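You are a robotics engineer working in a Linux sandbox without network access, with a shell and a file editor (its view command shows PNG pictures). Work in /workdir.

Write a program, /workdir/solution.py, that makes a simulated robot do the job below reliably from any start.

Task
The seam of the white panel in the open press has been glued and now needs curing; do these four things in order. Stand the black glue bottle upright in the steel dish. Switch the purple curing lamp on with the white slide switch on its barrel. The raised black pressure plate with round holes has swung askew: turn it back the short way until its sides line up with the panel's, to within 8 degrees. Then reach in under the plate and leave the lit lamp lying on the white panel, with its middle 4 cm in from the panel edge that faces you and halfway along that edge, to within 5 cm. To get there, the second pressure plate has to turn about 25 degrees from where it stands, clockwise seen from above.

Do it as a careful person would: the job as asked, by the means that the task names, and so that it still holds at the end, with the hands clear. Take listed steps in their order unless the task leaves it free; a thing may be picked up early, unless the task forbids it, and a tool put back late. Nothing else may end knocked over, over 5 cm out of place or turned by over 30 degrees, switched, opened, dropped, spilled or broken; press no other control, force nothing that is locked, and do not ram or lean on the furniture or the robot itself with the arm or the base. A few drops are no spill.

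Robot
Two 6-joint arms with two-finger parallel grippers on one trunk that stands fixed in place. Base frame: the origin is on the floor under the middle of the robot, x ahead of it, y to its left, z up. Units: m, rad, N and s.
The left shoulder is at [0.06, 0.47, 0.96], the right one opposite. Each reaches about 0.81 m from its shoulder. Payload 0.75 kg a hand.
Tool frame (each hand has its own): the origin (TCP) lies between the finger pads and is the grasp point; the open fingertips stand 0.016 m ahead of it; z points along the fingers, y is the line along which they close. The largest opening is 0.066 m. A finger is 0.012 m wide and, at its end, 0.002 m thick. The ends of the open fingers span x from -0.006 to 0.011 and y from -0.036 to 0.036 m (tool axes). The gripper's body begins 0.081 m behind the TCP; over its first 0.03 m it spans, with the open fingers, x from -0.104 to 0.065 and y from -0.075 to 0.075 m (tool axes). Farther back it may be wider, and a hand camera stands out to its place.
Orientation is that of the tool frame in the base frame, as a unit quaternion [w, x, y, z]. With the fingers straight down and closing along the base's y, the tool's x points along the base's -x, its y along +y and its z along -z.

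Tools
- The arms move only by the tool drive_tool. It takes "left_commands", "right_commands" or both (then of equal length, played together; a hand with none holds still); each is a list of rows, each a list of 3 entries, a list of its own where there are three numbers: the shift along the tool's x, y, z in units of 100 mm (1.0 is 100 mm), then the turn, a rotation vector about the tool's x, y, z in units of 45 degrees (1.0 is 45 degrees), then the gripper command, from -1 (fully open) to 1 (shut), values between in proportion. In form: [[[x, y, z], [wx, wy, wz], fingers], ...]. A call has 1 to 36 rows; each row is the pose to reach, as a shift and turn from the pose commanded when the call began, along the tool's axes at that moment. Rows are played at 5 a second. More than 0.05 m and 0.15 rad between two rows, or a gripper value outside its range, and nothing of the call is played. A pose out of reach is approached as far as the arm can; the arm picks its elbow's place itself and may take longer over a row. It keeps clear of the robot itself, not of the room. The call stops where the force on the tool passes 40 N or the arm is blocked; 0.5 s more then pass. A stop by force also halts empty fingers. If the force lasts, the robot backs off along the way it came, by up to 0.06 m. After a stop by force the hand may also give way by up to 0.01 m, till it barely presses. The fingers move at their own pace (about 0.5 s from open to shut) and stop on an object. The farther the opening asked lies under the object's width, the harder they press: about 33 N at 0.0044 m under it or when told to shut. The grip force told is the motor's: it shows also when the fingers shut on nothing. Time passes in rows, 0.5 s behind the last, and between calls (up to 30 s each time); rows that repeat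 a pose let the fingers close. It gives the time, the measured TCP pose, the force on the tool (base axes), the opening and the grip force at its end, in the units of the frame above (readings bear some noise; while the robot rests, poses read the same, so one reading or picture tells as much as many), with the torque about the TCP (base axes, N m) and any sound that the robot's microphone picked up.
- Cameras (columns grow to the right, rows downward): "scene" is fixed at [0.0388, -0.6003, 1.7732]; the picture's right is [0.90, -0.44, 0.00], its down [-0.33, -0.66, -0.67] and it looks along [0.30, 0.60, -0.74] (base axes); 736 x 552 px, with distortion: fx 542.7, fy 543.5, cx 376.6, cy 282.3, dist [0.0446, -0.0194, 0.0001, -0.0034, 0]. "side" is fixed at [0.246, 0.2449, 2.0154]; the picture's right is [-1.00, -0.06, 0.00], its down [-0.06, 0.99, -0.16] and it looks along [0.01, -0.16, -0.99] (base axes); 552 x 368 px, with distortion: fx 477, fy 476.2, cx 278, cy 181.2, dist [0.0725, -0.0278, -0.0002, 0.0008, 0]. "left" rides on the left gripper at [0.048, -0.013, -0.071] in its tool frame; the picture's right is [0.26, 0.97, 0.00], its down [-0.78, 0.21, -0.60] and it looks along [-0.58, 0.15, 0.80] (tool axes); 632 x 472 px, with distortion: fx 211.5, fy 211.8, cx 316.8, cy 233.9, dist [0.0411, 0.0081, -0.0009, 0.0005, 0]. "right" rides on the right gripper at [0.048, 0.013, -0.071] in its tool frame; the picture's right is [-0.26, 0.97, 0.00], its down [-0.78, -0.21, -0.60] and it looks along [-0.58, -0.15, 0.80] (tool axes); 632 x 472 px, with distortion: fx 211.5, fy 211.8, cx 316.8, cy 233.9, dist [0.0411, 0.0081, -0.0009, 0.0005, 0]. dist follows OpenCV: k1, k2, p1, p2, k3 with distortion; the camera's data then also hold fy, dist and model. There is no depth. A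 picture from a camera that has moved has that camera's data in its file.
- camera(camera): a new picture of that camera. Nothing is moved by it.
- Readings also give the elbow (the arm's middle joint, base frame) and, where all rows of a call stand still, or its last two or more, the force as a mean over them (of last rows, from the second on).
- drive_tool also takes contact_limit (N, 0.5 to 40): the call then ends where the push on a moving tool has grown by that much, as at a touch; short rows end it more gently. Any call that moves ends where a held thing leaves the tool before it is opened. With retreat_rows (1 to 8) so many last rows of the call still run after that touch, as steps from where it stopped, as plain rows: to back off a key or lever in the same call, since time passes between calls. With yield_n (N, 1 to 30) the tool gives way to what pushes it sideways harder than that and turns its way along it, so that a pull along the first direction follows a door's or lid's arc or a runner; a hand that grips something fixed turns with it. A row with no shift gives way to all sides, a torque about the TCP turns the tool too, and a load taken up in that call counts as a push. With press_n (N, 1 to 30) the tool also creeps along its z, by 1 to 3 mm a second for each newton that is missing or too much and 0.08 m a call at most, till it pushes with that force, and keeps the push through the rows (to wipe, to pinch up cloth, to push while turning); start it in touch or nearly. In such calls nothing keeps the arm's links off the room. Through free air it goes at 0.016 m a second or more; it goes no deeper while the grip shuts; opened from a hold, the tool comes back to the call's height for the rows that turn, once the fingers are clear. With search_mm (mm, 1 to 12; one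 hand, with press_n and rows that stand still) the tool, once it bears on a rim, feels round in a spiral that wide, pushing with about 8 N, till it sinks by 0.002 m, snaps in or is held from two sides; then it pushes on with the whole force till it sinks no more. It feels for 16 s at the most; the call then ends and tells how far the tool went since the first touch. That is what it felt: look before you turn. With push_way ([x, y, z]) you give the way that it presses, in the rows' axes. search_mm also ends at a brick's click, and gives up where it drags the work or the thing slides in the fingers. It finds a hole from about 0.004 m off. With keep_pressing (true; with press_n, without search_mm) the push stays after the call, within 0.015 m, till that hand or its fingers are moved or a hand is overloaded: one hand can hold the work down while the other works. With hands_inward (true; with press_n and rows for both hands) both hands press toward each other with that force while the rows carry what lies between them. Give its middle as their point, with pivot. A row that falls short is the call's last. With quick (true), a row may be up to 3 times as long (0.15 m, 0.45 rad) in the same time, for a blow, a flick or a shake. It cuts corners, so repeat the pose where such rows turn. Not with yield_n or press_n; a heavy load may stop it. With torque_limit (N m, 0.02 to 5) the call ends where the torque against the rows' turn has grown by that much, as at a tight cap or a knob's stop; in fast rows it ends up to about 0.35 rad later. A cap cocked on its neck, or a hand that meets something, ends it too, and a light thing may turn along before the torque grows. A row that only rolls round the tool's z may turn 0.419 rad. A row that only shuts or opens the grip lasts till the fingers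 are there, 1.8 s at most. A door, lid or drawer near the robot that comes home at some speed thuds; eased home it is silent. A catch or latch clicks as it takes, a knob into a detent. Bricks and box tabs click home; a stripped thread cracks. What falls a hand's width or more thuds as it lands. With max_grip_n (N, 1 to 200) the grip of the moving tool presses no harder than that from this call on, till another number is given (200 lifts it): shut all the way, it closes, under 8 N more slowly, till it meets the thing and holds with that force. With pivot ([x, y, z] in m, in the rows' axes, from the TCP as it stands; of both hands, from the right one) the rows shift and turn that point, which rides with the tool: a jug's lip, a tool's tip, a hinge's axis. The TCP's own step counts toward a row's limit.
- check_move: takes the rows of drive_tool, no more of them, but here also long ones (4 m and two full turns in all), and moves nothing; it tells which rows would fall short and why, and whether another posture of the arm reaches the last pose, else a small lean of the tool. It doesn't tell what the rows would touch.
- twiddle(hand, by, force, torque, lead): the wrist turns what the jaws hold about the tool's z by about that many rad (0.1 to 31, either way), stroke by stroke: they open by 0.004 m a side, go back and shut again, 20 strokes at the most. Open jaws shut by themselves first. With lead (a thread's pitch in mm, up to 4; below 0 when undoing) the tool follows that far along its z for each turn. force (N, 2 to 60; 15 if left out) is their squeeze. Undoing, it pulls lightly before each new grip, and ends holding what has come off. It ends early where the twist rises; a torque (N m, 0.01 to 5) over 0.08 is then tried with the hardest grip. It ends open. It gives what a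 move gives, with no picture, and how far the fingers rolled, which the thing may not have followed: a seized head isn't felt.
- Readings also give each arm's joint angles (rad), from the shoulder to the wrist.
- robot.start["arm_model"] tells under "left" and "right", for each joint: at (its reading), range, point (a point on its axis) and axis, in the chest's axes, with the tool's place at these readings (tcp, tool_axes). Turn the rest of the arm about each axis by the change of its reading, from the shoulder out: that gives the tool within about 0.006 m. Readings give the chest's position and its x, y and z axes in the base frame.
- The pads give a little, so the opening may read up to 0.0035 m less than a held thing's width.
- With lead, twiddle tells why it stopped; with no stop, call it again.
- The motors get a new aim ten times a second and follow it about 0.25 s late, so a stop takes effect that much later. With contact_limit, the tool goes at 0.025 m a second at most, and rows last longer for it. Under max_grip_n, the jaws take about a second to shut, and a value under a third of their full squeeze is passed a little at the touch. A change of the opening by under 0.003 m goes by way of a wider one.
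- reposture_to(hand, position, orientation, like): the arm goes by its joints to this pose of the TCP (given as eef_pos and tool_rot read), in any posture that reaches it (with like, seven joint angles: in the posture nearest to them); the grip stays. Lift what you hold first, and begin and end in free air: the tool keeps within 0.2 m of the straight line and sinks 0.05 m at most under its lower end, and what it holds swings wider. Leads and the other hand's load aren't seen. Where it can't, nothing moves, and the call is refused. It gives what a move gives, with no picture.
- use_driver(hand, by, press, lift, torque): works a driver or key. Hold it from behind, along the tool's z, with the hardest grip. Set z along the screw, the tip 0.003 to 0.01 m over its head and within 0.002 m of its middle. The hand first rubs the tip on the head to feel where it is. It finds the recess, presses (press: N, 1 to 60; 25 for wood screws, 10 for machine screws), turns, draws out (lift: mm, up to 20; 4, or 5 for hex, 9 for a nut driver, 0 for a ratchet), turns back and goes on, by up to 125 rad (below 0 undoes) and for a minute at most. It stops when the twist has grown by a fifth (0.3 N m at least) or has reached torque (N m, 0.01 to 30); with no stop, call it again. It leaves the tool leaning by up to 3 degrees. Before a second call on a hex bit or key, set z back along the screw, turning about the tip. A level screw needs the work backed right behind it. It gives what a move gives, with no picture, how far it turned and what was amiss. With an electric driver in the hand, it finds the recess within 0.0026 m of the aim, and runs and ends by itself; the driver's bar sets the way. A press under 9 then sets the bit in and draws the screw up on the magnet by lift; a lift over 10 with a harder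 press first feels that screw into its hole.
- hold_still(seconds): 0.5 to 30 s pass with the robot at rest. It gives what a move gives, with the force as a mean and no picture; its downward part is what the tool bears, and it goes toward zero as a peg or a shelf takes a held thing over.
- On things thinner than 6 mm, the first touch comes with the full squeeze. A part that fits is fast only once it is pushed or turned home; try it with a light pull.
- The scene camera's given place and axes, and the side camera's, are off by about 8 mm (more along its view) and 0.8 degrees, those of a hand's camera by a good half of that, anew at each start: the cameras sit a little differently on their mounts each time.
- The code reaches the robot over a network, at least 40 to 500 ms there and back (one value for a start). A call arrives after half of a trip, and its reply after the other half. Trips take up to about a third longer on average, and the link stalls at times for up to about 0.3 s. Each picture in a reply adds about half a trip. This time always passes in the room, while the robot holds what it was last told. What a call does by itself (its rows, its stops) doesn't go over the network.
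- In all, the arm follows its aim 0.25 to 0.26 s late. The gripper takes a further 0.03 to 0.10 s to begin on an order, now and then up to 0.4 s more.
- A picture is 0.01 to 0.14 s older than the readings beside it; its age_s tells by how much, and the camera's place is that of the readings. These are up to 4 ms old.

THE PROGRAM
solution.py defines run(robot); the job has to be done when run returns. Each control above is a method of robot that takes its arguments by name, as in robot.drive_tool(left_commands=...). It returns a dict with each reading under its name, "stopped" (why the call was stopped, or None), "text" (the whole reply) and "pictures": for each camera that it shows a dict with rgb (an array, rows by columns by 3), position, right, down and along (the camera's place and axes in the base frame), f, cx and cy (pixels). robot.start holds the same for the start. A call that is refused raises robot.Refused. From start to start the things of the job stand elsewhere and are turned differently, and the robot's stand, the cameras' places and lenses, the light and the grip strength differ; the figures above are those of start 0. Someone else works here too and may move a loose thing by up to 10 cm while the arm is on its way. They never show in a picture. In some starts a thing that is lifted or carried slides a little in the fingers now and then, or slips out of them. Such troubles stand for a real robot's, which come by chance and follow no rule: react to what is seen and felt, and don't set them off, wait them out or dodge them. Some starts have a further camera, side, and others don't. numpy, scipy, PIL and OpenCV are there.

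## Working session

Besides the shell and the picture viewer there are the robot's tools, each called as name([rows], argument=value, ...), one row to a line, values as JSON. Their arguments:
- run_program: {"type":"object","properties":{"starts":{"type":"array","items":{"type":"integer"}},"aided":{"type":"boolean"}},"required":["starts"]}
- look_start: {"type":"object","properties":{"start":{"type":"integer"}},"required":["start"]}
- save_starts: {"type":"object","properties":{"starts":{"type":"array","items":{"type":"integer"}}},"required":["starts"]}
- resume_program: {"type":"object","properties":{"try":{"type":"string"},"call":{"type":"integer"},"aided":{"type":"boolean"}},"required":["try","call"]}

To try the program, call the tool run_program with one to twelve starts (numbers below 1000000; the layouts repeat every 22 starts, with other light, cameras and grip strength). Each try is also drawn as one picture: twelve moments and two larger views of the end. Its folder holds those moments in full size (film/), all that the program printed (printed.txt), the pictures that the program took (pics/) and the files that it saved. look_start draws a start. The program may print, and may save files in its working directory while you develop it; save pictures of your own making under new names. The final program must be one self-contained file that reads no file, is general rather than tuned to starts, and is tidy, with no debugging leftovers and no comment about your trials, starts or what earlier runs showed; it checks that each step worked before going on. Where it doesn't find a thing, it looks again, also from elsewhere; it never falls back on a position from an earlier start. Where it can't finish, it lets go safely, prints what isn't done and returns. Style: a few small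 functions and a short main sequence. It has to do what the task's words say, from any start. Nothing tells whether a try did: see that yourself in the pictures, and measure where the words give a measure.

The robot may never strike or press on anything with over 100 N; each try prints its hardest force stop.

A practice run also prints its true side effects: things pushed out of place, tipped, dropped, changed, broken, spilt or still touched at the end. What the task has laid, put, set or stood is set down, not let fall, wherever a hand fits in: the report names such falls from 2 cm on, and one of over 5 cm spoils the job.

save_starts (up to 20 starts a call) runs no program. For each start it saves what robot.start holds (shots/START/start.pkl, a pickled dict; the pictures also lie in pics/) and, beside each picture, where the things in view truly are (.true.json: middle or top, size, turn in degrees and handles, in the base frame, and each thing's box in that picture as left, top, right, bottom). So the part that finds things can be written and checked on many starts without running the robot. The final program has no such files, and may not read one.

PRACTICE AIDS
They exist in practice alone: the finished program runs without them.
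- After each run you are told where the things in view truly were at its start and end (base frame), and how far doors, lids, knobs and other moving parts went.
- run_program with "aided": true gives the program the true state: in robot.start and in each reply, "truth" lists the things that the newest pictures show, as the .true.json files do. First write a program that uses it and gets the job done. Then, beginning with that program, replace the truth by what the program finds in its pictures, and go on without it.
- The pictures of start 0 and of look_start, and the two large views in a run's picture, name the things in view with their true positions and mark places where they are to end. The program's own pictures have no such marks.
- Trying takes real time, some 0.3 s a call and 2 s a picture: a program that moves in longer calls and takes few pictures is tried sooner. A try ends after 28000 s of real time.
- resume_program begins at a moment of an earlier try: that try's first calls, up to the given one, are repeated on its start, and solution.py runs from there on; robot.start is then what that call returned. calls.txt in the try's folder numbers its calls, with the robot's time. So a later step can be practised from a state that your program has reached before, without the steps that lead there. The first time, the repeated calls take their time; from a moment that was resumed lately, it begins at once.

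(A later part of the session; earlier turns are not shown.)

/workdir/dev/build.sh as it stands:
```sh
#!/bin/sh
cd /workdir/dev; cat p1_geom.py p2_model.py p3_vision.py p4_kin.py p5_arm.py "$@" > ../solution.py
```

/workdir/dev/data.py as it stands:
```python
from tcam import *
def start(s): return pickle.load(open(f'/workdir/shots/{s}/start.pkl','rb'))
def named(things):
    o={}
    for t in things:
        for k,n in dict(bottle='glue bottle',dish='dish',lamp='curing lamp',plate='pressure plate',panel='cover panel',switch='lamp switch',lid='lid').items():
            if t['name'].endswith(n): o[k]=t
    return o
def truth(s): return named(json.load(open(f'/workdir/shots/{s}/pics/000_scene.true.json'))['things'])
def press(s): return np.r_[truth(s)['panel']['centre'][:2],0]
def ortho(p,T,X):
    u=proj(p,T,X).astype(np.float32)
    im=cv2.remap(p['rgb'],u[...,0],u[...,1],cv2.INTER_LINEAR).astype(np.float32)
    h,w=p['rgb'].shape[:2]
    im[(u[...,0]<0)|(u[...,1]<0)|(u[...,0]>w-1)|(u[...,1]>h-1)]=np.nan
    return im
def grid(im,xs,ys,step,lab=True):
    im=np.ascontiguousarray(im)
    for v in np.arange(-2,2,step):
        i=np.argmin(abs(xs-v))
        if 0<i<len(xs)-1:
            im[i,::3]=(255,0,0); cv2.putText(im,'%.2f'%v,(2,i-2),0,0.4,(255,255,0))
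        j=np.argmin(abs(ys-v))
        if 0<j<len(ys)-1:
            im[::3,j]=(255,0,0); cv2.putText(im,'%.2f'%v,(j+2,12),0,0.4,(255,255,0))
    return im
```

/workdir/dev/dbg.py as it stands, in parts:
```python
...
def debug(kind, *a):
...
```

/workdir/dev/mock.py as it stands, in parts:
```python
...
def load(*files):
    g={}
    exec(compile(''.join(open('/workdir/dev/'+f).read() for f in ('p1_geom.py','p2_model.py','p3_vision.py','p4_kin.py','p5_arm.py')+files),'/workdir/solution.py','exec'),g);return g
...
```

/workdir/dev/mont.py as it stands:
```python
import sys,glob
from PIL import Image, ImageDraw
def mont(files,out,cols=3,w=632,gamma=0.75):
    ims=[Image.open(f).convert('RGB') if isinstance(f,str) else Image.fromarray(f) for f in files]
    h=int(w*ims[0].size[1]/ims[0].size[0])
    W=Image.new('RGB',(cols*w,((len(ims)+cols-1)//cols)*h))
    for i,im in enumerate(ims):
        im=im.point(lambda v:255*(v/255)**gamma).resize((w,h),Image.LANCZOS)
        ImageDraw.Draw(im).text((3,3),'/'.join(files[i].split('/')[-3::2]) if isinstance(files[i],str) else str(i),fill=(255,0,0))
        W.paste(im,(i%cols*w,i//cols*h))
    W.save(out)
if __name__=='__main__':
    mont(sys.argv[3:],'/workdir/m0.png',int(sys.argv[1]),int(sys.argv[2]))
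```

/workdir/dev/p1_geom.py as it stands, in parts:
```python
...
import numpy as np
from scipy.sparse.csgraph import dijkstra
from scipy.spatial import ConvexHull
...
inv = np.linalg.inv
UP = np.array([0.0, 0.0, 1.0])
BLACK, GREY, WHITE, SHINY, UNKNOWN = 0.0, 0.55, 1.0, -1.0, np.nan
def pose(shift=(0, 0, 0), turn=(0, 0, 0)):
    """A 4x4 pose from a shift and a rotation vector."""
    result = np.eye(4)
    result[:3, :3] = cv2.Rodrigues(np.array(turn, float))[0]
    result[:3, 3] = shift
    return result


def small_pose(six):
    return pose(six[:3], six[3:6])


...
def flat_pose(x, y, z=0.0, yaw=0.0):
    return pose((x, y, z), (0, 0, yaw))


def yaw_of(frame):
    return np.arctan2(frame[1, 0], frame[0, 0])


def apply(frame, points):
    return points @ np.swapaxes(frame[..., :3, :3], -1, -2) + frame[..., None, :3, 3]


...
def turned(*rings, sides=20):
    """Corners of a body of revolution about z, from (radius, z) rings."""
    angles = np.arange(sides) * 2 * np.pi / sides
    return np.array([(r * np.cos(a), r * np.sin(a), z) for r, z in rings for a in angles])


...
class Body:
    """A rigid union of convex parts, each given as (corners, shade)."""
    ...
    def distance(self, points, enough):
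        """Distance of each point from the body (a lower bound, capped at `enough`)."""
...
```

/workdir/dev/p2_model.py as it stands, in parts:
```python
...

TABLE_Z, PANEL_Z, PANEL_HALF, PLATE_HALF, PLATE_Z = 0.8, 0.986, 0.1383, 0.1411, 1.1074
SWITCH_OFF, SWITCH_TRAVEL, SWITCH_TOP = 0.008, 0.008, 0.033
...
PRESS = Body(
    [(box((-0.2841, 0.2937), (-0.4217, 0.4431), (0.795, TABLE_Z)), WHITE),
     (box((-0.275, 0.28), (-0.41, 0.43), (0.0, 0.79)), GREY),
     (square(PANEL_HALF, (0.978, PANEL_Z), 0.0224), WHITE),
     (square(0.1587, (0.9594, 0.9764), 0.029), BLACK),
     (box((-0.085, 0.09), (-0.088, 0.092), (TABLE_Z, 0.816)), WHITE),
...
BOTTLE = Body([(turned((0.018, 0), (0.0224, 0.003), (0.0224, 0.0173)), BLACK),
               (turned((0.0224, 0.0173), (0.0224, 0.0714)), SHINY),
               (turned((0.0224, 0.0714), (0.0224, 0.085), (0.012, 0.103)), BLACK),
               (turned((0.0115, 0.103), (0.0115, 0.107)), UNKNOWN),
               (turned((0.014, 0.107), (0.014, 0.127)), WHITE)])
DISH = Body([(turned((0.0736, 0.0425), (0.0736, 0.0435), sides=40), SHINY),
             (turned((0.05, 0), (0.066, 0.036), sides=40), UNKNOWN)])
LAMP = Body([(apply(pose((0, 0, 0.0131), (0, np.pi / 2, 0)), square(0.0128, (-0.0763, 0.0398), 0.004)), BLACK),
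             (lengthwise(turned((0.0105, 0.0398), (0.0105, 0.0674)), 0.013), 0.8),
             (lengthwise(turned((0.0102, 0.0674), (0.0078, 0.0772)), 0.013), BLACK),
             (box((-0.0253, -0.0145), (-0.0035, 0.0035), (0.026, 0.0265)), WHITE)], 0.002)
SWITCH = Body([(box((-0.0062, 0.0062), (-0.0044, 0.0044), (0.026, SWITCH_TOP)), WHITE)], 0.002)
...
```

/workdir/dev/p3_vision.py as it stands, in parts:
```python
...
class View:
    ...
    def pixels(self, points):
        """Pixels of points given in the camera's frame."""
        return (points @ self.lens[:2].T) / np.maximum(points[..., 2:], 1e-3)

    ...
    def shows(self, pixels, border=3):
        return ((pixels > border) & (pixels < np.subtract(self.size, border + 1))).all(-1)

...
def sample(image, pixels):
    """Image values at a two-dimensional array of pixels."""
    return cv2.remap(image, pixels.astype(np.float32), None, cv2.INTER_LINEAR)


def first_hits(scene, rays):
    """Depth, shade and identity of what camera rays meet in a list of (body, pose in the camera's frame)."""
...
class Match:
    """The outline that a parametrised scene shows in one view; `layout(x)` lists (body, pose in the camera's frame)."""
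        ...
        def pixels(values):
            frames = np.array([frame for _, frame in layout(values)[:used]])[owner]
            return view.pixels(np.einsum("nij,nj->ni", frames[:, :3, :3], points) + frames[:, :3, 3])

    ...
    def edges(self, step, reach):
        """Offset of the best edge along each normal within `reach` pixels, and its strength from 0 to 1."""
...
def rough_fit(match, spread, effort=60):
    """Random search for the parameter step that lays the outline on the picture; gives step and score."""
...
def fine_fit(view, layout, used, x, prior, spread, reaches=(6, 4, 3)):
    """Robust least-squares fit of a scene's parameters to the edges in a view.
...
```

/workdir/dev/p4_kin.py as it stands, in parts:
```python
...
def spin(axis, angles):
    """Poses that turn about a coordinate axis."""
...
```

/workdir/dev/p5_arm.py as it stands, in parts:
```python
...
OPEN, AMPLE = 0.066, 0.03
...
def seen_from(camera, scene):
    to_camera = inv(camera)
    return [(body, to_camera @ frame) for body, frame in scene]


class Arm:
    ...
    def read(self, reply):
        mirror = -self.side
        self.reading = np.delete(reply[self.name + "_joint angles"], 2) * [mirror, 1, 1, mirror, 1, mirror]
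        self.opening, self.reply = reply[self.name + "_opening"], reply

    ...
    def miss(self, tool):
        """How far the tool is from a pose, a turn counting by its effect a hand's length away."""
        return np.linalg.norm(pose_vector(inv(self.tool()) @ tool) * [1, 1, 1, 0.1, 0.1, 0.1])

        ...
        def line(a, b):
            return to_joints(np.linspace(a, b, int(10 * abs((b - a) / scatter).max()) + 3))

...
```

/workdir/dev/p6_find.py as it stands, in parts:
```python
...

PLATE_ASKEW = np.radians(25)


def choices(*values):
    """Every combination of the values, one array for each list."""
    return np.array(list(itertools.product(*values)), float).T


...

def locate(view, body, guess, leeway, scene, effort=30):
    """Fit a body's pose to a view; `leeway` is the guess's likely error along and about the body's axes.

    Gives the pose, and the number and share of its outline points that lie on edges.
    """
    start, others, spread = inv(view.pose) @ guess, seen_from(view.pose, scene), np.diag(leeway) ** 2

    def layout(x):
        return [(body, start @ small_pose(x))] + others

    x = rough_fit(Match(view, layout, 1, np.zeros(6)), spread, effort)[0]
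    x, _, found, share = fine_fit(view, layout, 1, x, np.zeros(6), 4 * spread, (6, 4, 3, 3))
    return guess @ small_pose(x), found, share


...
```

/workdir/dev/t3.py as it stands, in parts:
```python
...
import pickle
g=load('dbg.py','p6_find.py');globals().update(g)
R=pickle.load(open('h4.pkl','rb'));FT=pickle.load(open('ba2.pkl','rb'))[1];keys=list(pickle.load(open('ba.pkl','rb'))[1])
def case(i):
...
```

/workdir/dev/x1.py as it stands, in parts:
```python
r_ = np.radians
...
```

View /workdir/m0.png

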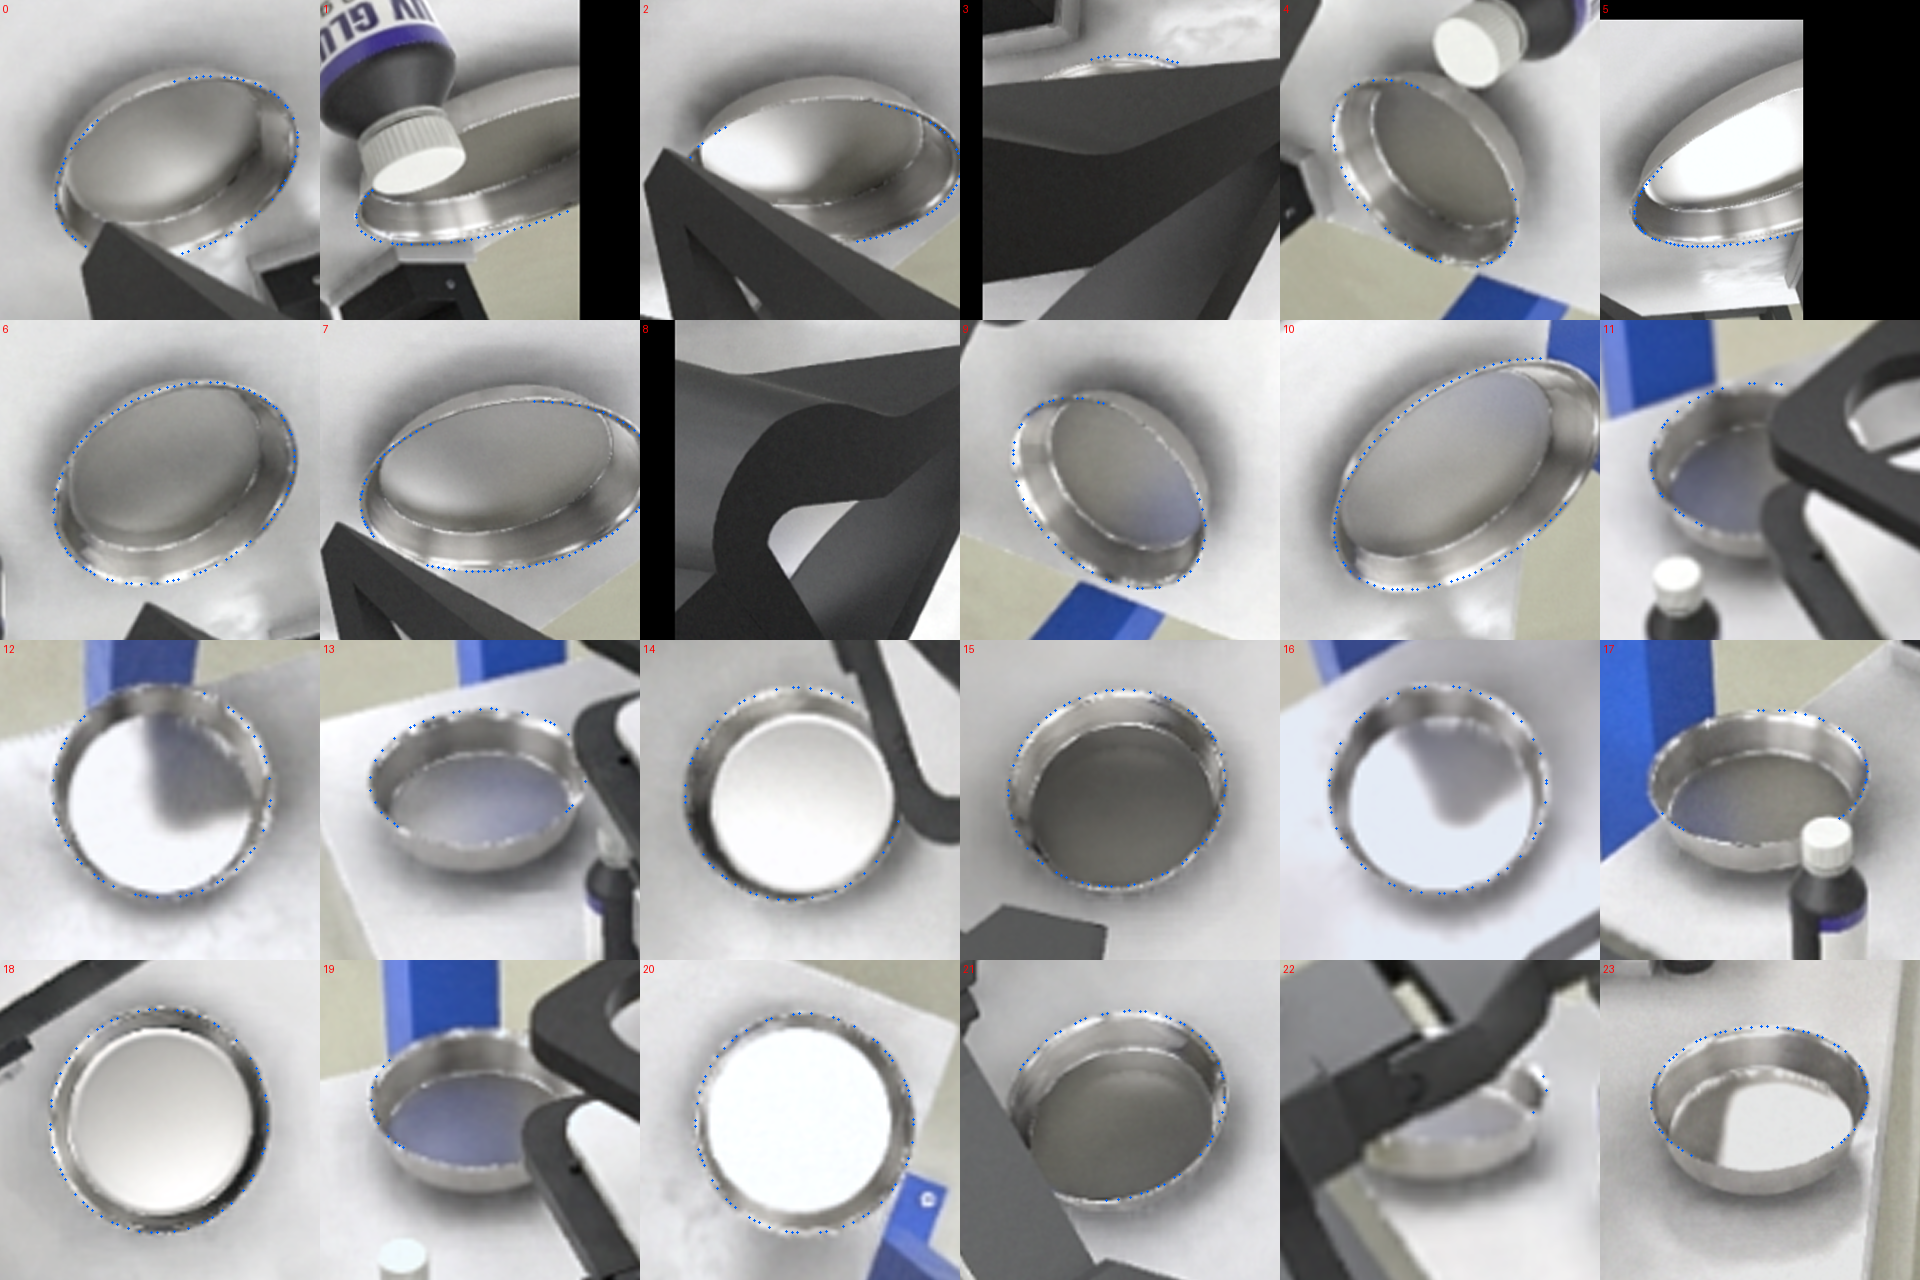

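```bash
cd /workdir/dev; sed -i 's/^from scipy.sparse.csgraph/from scipy.signal import fftconvolve\nfrom scipy.sparse.csgraph/' p1_geom.py; cat > t5.py <<'E'
from t3 import *
def votes_for(view, scene, eps=.0003, circles=((0.072, 0.042), (0.06, 0.004))):
    x, y = np.mgrid[-0.36:0.16:0.002, -0.48:0.52:0.002]
    ring = np.mgrid[-40:41, -40:41] * 0.002
    ring = ring[0] + 1j * ring[1]
    votes = [];vis=[]
    for radius, height in circles:
        points = apply(inv(view.pose), np.dstack([x, y, 0 * x + TABLE_Z + height]))
        coarse = points[2::4, 2::4]
        free = first_hits(seen_from(view.pose, scene), coarse.reshape(-1, 3))[0].reshape(coarse.shape[:2]) > 1
        free = cv2.resize(cv2.erode(np.float32(free & view.shows(view.pixels(coarse))), None), x.shape[::-1])
        top = sample(view.grey, view.pixels(points))
        slope = (cv2.Sobel(top, -1, 0, 1) + 1j * cv2.Sobel(top, -1, 1, 0)) / 8
        weight = np.exp(-((abs(ring) - radius) / 0.002) ** 2)
        votes.append(fftconvolve(free * slope ** 2 / (abs(slope) ** 2 + eps), weight / weight.sum() * np.exp(-2j * np.angle(ring)), "same").real)
        vis.append(fftconvolve(free,weight/weight.sum(),'same'))
    return x,y,votes,vis
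if __name__=='__main__':
  out=[]
  for i in range(int(sys.argv[1]),len(FT),2):
    v,pl,sc=case(i)
    if pl[DISH] is None: continue
    o=[]
    for eps,c in ((.0003,((.072,.042),(.06,.004))),(.0001,((.072,.042),(.06,.004))),(.00003,((.072,.042),(.06,.004))),(.0001,((.071,.042),(.062,.003)))):
        t=time.time();x,y,V,vis=votes_for(v,sc,eps,c);S=V[0]+V[1];S[(x<-.27)|(x>.08)|(abs(y-.01)>.41)]=0;d=np.hypot(x-pl[DISH][0,3],y-pl[DISH][1,3]);k=np.unravel_index(d.argmin(),d.shape)
        o.append((S[d<.01].max(),S[d>.015].max(),vis[0][k],time.time()-t))
    out.append((i,o))
  pickle.dump(out,open(f'/tmp/t5_{sys.argv[1]}.pkl','wb'))
E
export OMP_NUM_THREADS=1 OPENBLAS_NUM_THREADS=1; python3 t5.py 0 & python3 t5.py 1; wait
cat > t5p.py <<'E'
import pickle,numpy as np,cv2
from mont import mont
O=pickle.load(open('/tmp/t5_0.pkl','rb'))+pickle.load(open('/tmp/t5_1.pkl','rb'));ims=[]
for j in range(len(O[0][1])):
    im=np.full((480,480,3),255,np.uint8)
    for k in range(0,12): cv2.line(im,(0,480-k*40),(480,480-k*40),(220,220,220));cv2.putText(im,str(k/10),(0,478-k*40),0,.4,(0,0,0))
    for i,o in O:
        a,b,v,t=o[j];cv2.circle(im,(int(30+v*440),int(480-a*400)),3,(0,160,0) if i<100 else (0,160,160),-1);cv2.circle(im,(int(30+v*440),int(480-b*400)),2,(255,0,0),-1)
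    ims.append(im)
print(t);mont(ims,'../m0.png',4,480,1)
E
python3 t5p.py
```

```text
0.059421539306640625
```

View /workdir/m0.png

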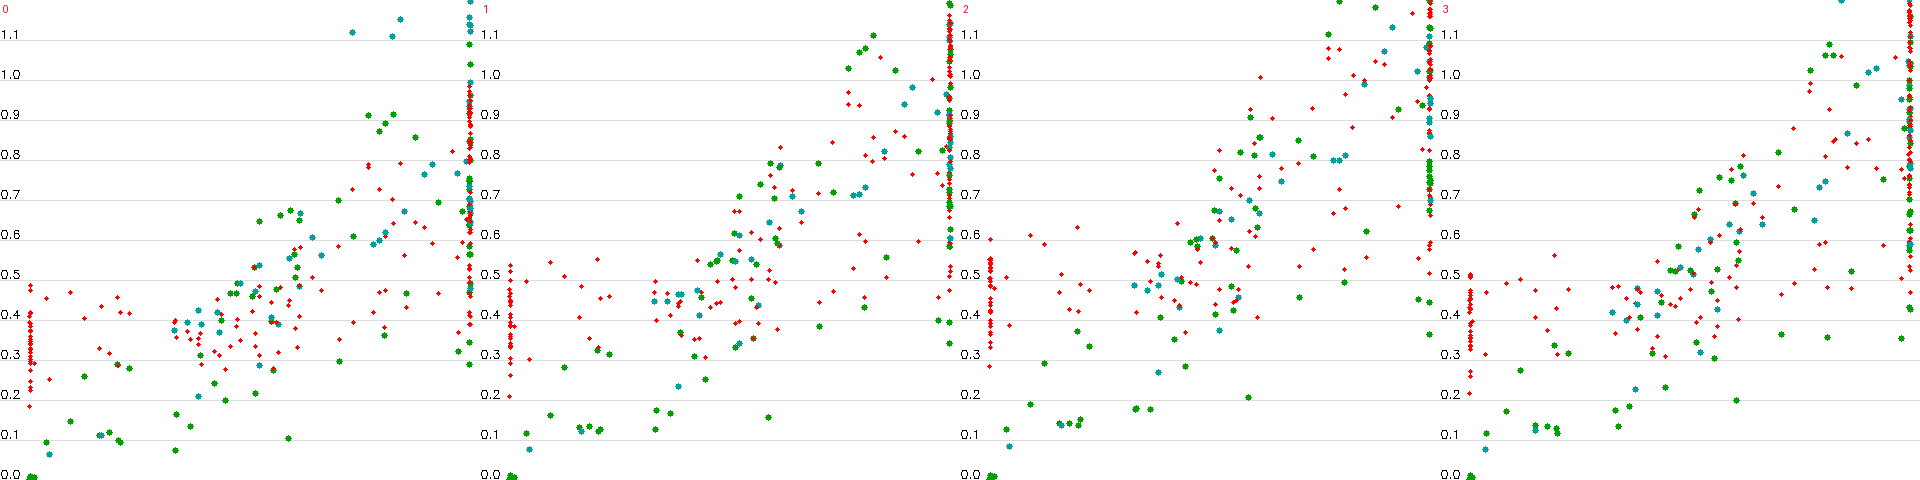

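```bash
cd /workdir/dev; cat > t5.py <<'E'
from t3 import *
def votes_for(view, scene, eps, circles, hp, mode):
    x, y = np.mgrid[-0.36:0.16:0.002, -0.48:0.52:0.002]
    ring = np.mgrid[-44:45, -44:45] * 0.002
    ring = ring[0] + 1j * ring[1]
    votes = [];vis=[]
    for radius, height in circles:
        points = apply(inv(view.pose), np.dstack([x, y, 0 * x + TABLE_Z + height]))
        coarse = points[2::4, 2::4]
        free = first_hits(seen_from(view.pose, scene), coarse.reshape(-1, 3))[0].reshape(coarse.shape[:2]) > 1
        free = cv2.resize(cv2.erode(np.float32(free & view.shows(view.pixels(coarse))), None), x.shape[::-1])
        top = sample(view.grey-cv2.GaussianBlur(view.grey,(0,0),hp), view.pixels(points))
        slope = (cv2.Sobel(top, -1, 0, 1) + 1j * cv2.Sobel(top, -1, 1, 0)) / 8
        weight = np.exp(-((abs(ring) - radius) / 0.002) ** 2)
        E=free * slope ** 2 / (abs(slope) ** 2 + eps);K=weight / weight.sum() * np.exp(-2j * np.angle(ring))
        if mode==0: votes.append(fftconvolve(E,K,"same").real)
        else: votes.append(np.array([fftconvolve(E,6*K*(np.floor(np.angle(ring)/np.pi*3)%6==k),"same").real for k in range(6)]))
        vis.append(fftconvolve(free,weight/weight.sum(),'same'))
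    S=votes[0]+votes[1]
    if mode: S=np.sqrt(S.clip(0)).mean(0)**2
    return x,y,S,vis
if __name__=='__main__':
  out=[]
  for i in range(int(sys.argv[1]),len(FT),2):
    v,pl,sc=case(i);sc=sc+[(b,pl[b]) for b in(BOTTLE,LAMP) if b in pl]
    o=[];c=((.072,.042),(.06,.004))
    for a in ((1e-5,c,1.5,0),(1e-5,c,1.5,1),(3e-6,c,1,1),(3e-5,c,1.5,1)):
        t=time.time();x,y,S,vis=votes_for(v,sc,*a);S[(x<-.27)|(x>.08)|(abs(y-.01)>.41)]=0;d=np.hypot(x-pl[DISH][0,3],y-pl[DISH][1,3]);k=np.unravel_index(d.argmin(),d.shape)
        o.append((S[d<.012].max(),S[d>.02].max(),vis[0][k],time.time()-t,(x.ravel()[S.argmax()]-x[k],y.ravel()[S.argmax()]-y[k])))
    out.append((i,o))
  pickle.dump(out,open(f'/tmp/t5_{sys.argv[1]}.pkl','wb'))
E
export OMP_NUM_THREADS=1 OPENBLAS_NUM_THREADS=1; python3 t5.py 0 & python3 t5.py 1; wait; sed -i 's/a,b,v,t=o\[j\]/a,b,v,t,_=o[j]/' t5p.py; cat >> t5p.py <<'E'
for j in range(4):
    A=np.array([(max(o[j][:2]),np.hypot(*o[j][4])) for i,o in O])
    print([(th,int((A[:,0]>th).sum()),A[A[:,0]>th,1].max().round(3),np.median(A[A[:,0]>th,1]).round(3)) for th in(.2,.3,.4,.5)])
E
python3 t5p.py
```

```text
0.13781166076660156
[(0.2, 174, np.float64(0.734), np.float64(0.007)), (0.3, 144, np.float64(0.734), np.float64(0.006)), (0.4, 123, np.float64(0.657), np.float64(0.006)), (0.5, 111, np.float64(0.012), np.float64(0.006))]
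[(0.2, 140, np.float64(0.734), np.float64(0.006)), (0.3, 115, np.float64(0.656), np.float64(0.006)), (0.4, 105, np.float64(0.014), np.float64(0.006)), (0.5, 95, np.float64(0.012), np.float64(0.006))]
[(0.2, 137, np.float64(0.74), np.float64(0.006)), (0.3, 114, np.float64(0.658), np.float64(0.006)), (0.4, 106, np.float64(0.658), np.float64(0.006)), (0.5, 96, np.float64(0.012), np.float64(0.006))]
[(0.2, 128, np.float64(0.656), np.float64(0.006)), (0.3, 107, np.float64(0.656), np.float64(0.006)), (0.4, 97, np.float64(0.012), np.float64(0.006)), (0.5, 90, np.float64(0.011), np.float64(0.006))]
```

View /workdir/m0.png

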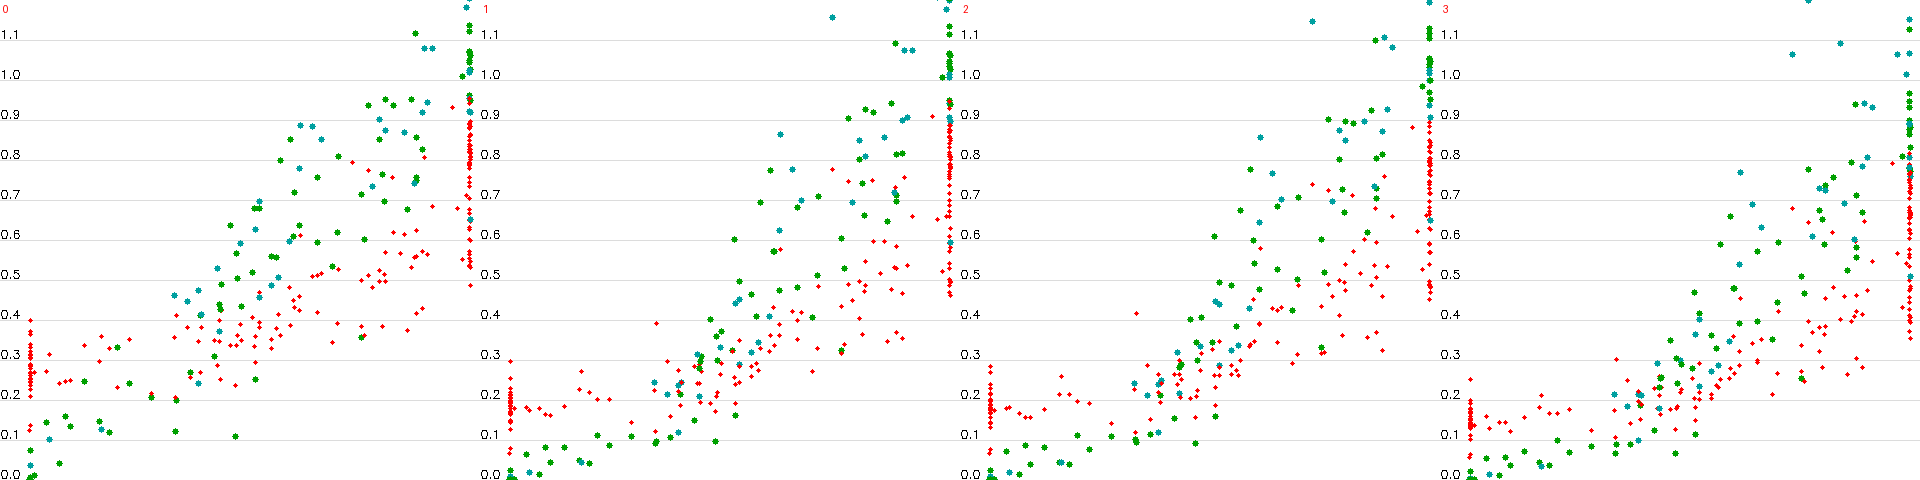

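```bash
cd /workdir/dev; cat > t6.py <<'E'
from t3 import *
from mont import mont
# mean radial edge energy in (radius,height) space, for far and near halves
rs=np.arange(.045,.085,.001);hs=np.arange(-.005,.055,.001);acc=np.zeros((2,len(hs),len(rs)));n=0
for i in range(len(FT)):
    v,pl,sc=case(i);c=pl[DISH][:3,3];d=v.pose[:3,3]-c;a0=np.arctan2(d[1],d[0])
    ang=np.linspace(-np.pi,np.pi,48,endpoint=False)
    P=apply(inv(v.pose),c+np.c_[.08*np.cos(ang),.08*np.sin(ang),ang*0+.04])
    if not v.shows(v.pixels(P)).all() or (first_hits(seen_from(v.pose,sc+[(BOTTLE,pl[BOTTLE])]),P)[0]<1).any(): continue
    hp=v.grey-cv2.GaussianBlur(v.grey,(0,0),1.5);n+=1
    R_,H,A=np.meshgrid(rs,hs,ang);f=lambda r:sample(hp,v.pixels(apply(inv(v.pose),c+np.stack([r*np.cos(A+a0),r*np.sin(A+a0),H],-1).reshape(len(hs),-1,3)))).reshape(H.shape)
    e=(f(R_+.001)-f(R_-.001))**2;e=e/(e+3e-5);acc[0]+=e.mean(2);acc[1]+=e[:,:,abs(ang)>1.6].mean(2)
print(n)
ims=[cv2.applyColorMap(cv2.resize(((a-a.min())/np.ptp(a)*255).astype(np.uint8)[::-1],(400,600),interpolation=0),cv2.COLORMAP_JET)[...,::-1].copy() for a in acc];mont(ims,'../m0.png',2,400,1)
for a in acc:
  for sl in(slice(0,22),slice(35,60)):
    k=np.unravel_index(a[sl].argmax(),a[sl].shape);print(hs[sl][k[0]].round(3),rs[k[1]].round(3))
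E
python3 t6.py
```

```text
55
0.012 0.063
0.044 0.074
0.012 0.063
0.044 0.074
```

View /workdir/m0.png

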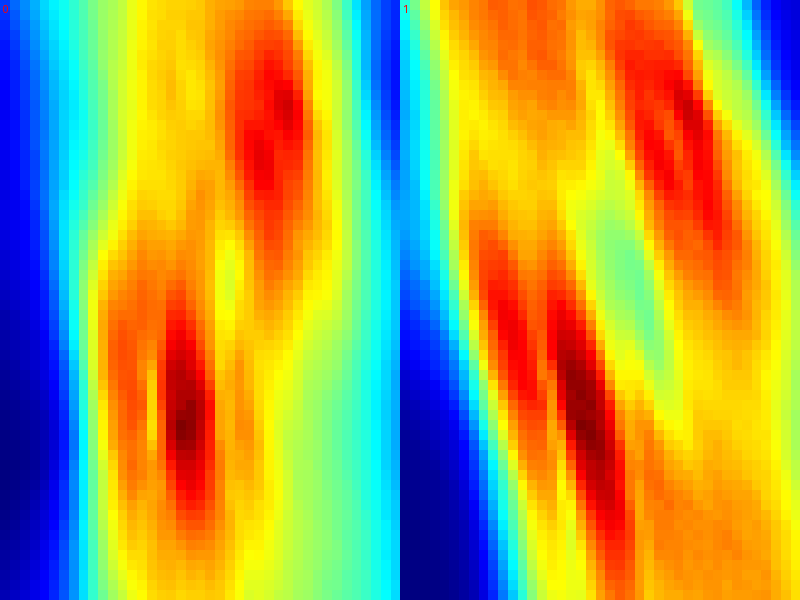

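```bash
cd /workdir/dev
python3 - <<'E'
s=open('p6_find.py').read()
s=s[:s.index('def locate')]+'''def locate(view, body, frame, leeway, scene, inner=np.eye(4)):
    """Fit a body that sits at `inner` in a frame whose likely error along and about its axes is `leeway`.

    Gives the body's pose and the evidence for it: outline points on edges less those that miss.
    """
    start, others, spread = inv(view.pose) @ frame, seen_from(view.pose, scene), np.diag(leeway) ** 2

    def layout(x):
        return [(body, start @ small_pose(x) @ inner)] + others

    x = rough_fit(Match(view, layout, 1, np.zeros(6)), spread, 20)[0]
    x, _, found, share = fine_fit(view, layout, 1, x, np.zeros(6), 4 * spread, (6, 4, 3, 3))
    return frame @ small_pose(x) @ inner, found * (2 - 1 / max(share, 0.1))


def table_lattice(pitch, turns):
    x, y, yaw = choices(np.arange(-0.27, 0.08, pitch), np.arange(-0.4, 0.44, pitch), np.arange(turns) * 2 * np.pi / turns)
    frames = spin(2, yaw)
    frames[:, :3, 3] = np.c_[x, y, np.full(len(x), TABLE_Z)]
    return frames[PRESS.distance(frames[:, :3, 3] + 0.04 * UP, AMPLE) > 0.01]


def levelled(frame, height):
    return flat_pose(frame[0, 3], frame[1, 3], height, yaw_of(frame))


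def find_dish(view, scene):
    """The dish's pose from a vote of fine edges along its rim and floor circles, or None."""
    x, y = np.mgrid[-0.36:0.16:0.002, -0.48:0.52:0.002]
    ring = np.add.outer(np.arange(-44, 45), 1j * np.arange(-44, 45)) * 0.002
    detail, votes = view.grey - cv2.GaussianBlur(view.grey, (0, 0), 1.5), 0
    for radius, height in ((0.073, 0.042), (0.063, DISH_FLOOR)):
        points = apply(inv(view.pose), np.dstack([x, y, np.full(x.shape, TABLE_Z + height)]))
        coarse = points[2::4, 2::4]
        free = first_hits(seen_from(view.pose, scene), coarse.reshape(-1, 3))[0].reshape(coarse.shape[:2]) > 1
        free = cv2.resize(cv2.erode(np.float32(free & view.shows(view.pixels(coarse))), None), x.shape[::-1])
        top = sample(detail, view.pixels(points))
        slope = (cv2.Sobel(top, -1, 0, 1) + 1j * cv2.Sobel(top, -1, 1, 0)) / 8
        weight = np.exp(-((abs(ring) - radius) / 0.002) ** 2)
        kernel = weight / weight.sum() * np.exp(-2j * np.angle(ring))
        votes = votes + fftconvolve(free * slope ** 2 / (abs(slope) ** 2 + 1e-5), kernel, "same").real
    best = np.argmax(votes * ((x > -0.28) & (abs(y - 0.01) < 0.43)))
    debug("dish", votes.flat[best])
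    return flat_pose(x.flat[best], y.flat[best], TABLE_Z) if votes.flat[best] > 0.7 else None


def bottle_guesses(view, scene, inner, turns):
    """The spots on the table where the bottle's outline best lies on the picture's edges."""
    frames, others, tried = table_lattice(0.04, turns), seen_from(view.pose, scene), []
    spread = np.diag([0.02, 0.02, 0.01 * turns]) ** 2
    middles = apply(inv(view.pose) @ frames @ inner, 0.06 * UP)[:, 0]
    for frame in frames[view.shows(view.pixels(middles), -20) & (first_hits(others, middles)[0] > 0.9)]:
        start = inv(view.pose) @ frame
        match = Match(view, lambda x: [(BOTTLE, start @ flat_pose(x[0], x[1], 0, x[2]) @ inner)] + others, 1, np.zeros(3))
        step, score = rough_fit(match, spread, 4)
        tried.append((score / (min(len(match.pixels), 200) + 30), frame @ flat_pose(step[0], step[1], 0, step[2])))
    return [(frame, inner) for _, frame in sorted(tried, key=lambda item: -item[0])[:6]]


def find_bottle(view, scene, last, widely):
    """The bottle's pose, near where it last was or else anywhere on the table, or None."""
    def best_of(guesses):
        fits = [locate(view, BOTTLE, frame, (0.006, 0.006, 0.001, 0.01, 0.01, 0.06), scene, inner) for frame, inner in guesses]
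        frame, evidence = max(fits, key=lambda fit: fit[1], default=(None, 0))
        debug("bottle", evidence, len(guesses))
        return frame if evidence > 20 else None

    found = None
    if last is not None and last[2, 2] > 0.7:
        found = best_of([(levelled(last, last[2, 3]), np.eye(4))])
    elif last is not None:
        middle = apply(last, 0.06 * UP)[0]
        found = best_of([(flat_pose(middle[0], middle[1], TABLE_Z, np.arctan2(last[1, 2], last[0, 2])), BOTTLE_LYING)])
    for inner, turns in ((np.eye(4), 1), (BOTTLE_LYING, 12)):
        if found is None and widely:
            found = best_of(bottle_guesses(view, scene, inner, turns))
    return found


def purple_share(view, frames):
    """How much of the lamp's barrel would show purple at each pose, less the purple beyond its ends."""
    along = np.r_[np.linspace(-0.07, 0.035, 12), -0.095, 0.06]
    points = apply(inv(view.pose) @ frames, np.c_[along, 0 * along, 0 * along + 0.013])
    return sample(view.purple, view.pixels(points)) @ np.r_[np.full(12, 1 / 12), -0.15, -0.15]


def fit_switch(view, lamp, scene):
    """How far the switch is slid (from 0 to 1), and the evidence for it."""
    halfway = lamp @ flat_pose(SWITCH_OFF + SWITCH_TRAVEL / 2, 0)
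    frame, evidence = locate(view, SWITCH, halfway, (0.003, 3e-4, 3e-4, 1e-3, 1e-3, 1e-3), scene + [(LAMP, lamp)])
    return 0.5 + (inv(halfway) @ frame)[0, 3] / SWITCH_TRAVEL, evidence


def find_lamp(view, scene, last, widely):
    """The lamp's pose, near where it last was or else anywhere on the table, or None."""
    def best_of(guesses):
        fits = [(None, 20)]
        for guess in guesses:
            for end in (np.eye(4), flat_pose(-0.0365, 0, 0, np.pi)):
                frame, evidence = locate(view, LAMP, guess @ end, (0.006, 0.006, 0.001, 0.01, 0.005, 0.06), scene)
                if purple_share(view, frame[None])[0] > 0.4:
                    fits.append((frame, evidence + max(fit_switch(view, frame, scene)[1], 0)))
        debug("lamp", sorted(round(fit[1]) for fit in fits[1:])[::-1])
        return max(fits, key=lambda fit: fit[1])[0]

    found = None if last is None else best_of([levelled(last, PANEL_Z if last[2, 3] > 0.9 else TABLE_Z)])
    if found is None and widely:
        frames = table_lattice(0.012, 30)
        shares = np.concatenate([purple_share(view, some) for some in np.array_split(frames, 4)])
        found = best_of([frames[index] for index in np.argsort(-shares)[:5] if shares[index] > 0.4])
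    return found

'''
s=s.replace("PLATE_ASKEW = np.radians(25)\n","PLATE_ASKEW = np.radians(25)\nBOTTLE_LYING = pose((-0.06, 0, 0.0224), (0, np.pi / 2, 0))\n")
open('p6_find.py','w').write(s)
s=open('p2_model.py').read()
s=s.replace("TABLE_Z, PANEL_Z, PANEL_HALF, PLATE_HALF, PLATE_Z = 0.8, 0.986, 0.1383, 0.1411, 1.1074","TABLE_Z, DISH_FLOOR, PANEL_Z, PANEL_HALF, PLATE_HALF, PLATE_Z = 0.8, 0.012, 0.986, 0.1383, 0.1411, 1.1074")
i=s.index('DISH = ');j=s.index('LAMP = ')
s=s[:i]+"DISH = Body([(turned((0.066, 0), (0.075, 0.0435)), UNKNOWN)], 0.02)\n\n"+s[j:]
open('p2_model.py','w').write(s)
E
cat > t7.py <<'E'
from t3 import *
info=[]
g['debug']=lambda *a:info.append(a)
out=[]
for i in range(int(sys.argv[1]),len(FT),2):
    v,pl,sc=case(i)
    for nm,b,f in(('b',BOTTLE,find_bottle),('l',LAMP,find_lamp),('d',DISH,None)):
        if b not in pl: continue
        del info[:];t=time.time();s2=sc+[(o,pl[o]) for o in(BOTTLE,LAMP) if o in pl and b is DISH]
        if nm=='b' and i%8>1: continue
        r=f(v,s2,None,True) if f else find_dish(v,s2)
        e=None if r is None else (np.linalg.norm((r-pl[b])[:2,3]),abs(yaw_of(inv(pl[b])@r)) if b is LAMP else 1-r[2,2])
        sw=fit_switch(v,r,sc) if b is LAMP and r is not None else None
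        out.append((i,nm,time.time()-t,e,list(info),sw))
pickle.dump(out,open(f'/tmp/t7_{sys.argv[1]}.pkl','wb'))
E
cat > t7p.py <<'E'
import pickle,numpy as np
O=pickle.load(open('/tmp/t7_0.pkl','rb'))+pickle.load(open('/tmp/t7_1.pkl','rb'))
for nm in 'bld':
    A=[o for o in O if o[1]==nm];E=np.array([o[3] for o in A if o[3]])
    print(nm,len(A),'found',len(E),'err',np.percentile(E[:,0],[50,90]).round(4),'time',np.percentile([o[2] for o in A],[50,100]).round(1))
    for o in A:
        if o[3] and (o[3][0]>.01 or o[3][1]>.1): print('  ',o[0],np.round(o[3],3),o[4])
S=np.array([o[5] for o in O if o[5] and o[3][1]<.1]);
for lo,hi in((-99,0),(0,4),(4,8),(8,99)):
    k=(S[:,1]>lo)&(S[:,1]<=hi);print(lo,hi,k.sum(),np.percentile(S[k,0],[0,10,50,90,100]).round(2) if k.any() else '')
E
export OMP_NUM_THREADS=1 OPENBLAS_NUM_THREADS=1; python3 t7.py 0 & python3 t7.py 1; wait; python3 t7p.py
```

```text
b 44 found 33 err [0.0014 0.0027] time [0.5 6.7]
l 176 found 131 err [0.001  0.0026] time [0.4 0.5]
d 176 found 88 err [0.0025 0.008 ] time [0.1 0.1]
   102 [0.015 0.   ] [('dish', np.float64(0.8556592668908352))]
   130 [0.014 0.   ] [('dish', np.float64(0.8287300596377452))]
   134 [0.01 0.  ] [('dish', np.float64(0.9176245280403735))]
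   144 [0.014 0.   ] [('dish', np.float64(1.0378781298718698))]
-99 0 23 [-0.36  0.12  0.5   0.5   0.5 ]
0 4 50 [-0.11  0.03  0.21  0.47  0.5 ]
4 8 37 [-0.14 -0.04  0.13  0.35  0.57]
8 99 21 [-0.07 -0.05  0.05  0.17  0.22]
```

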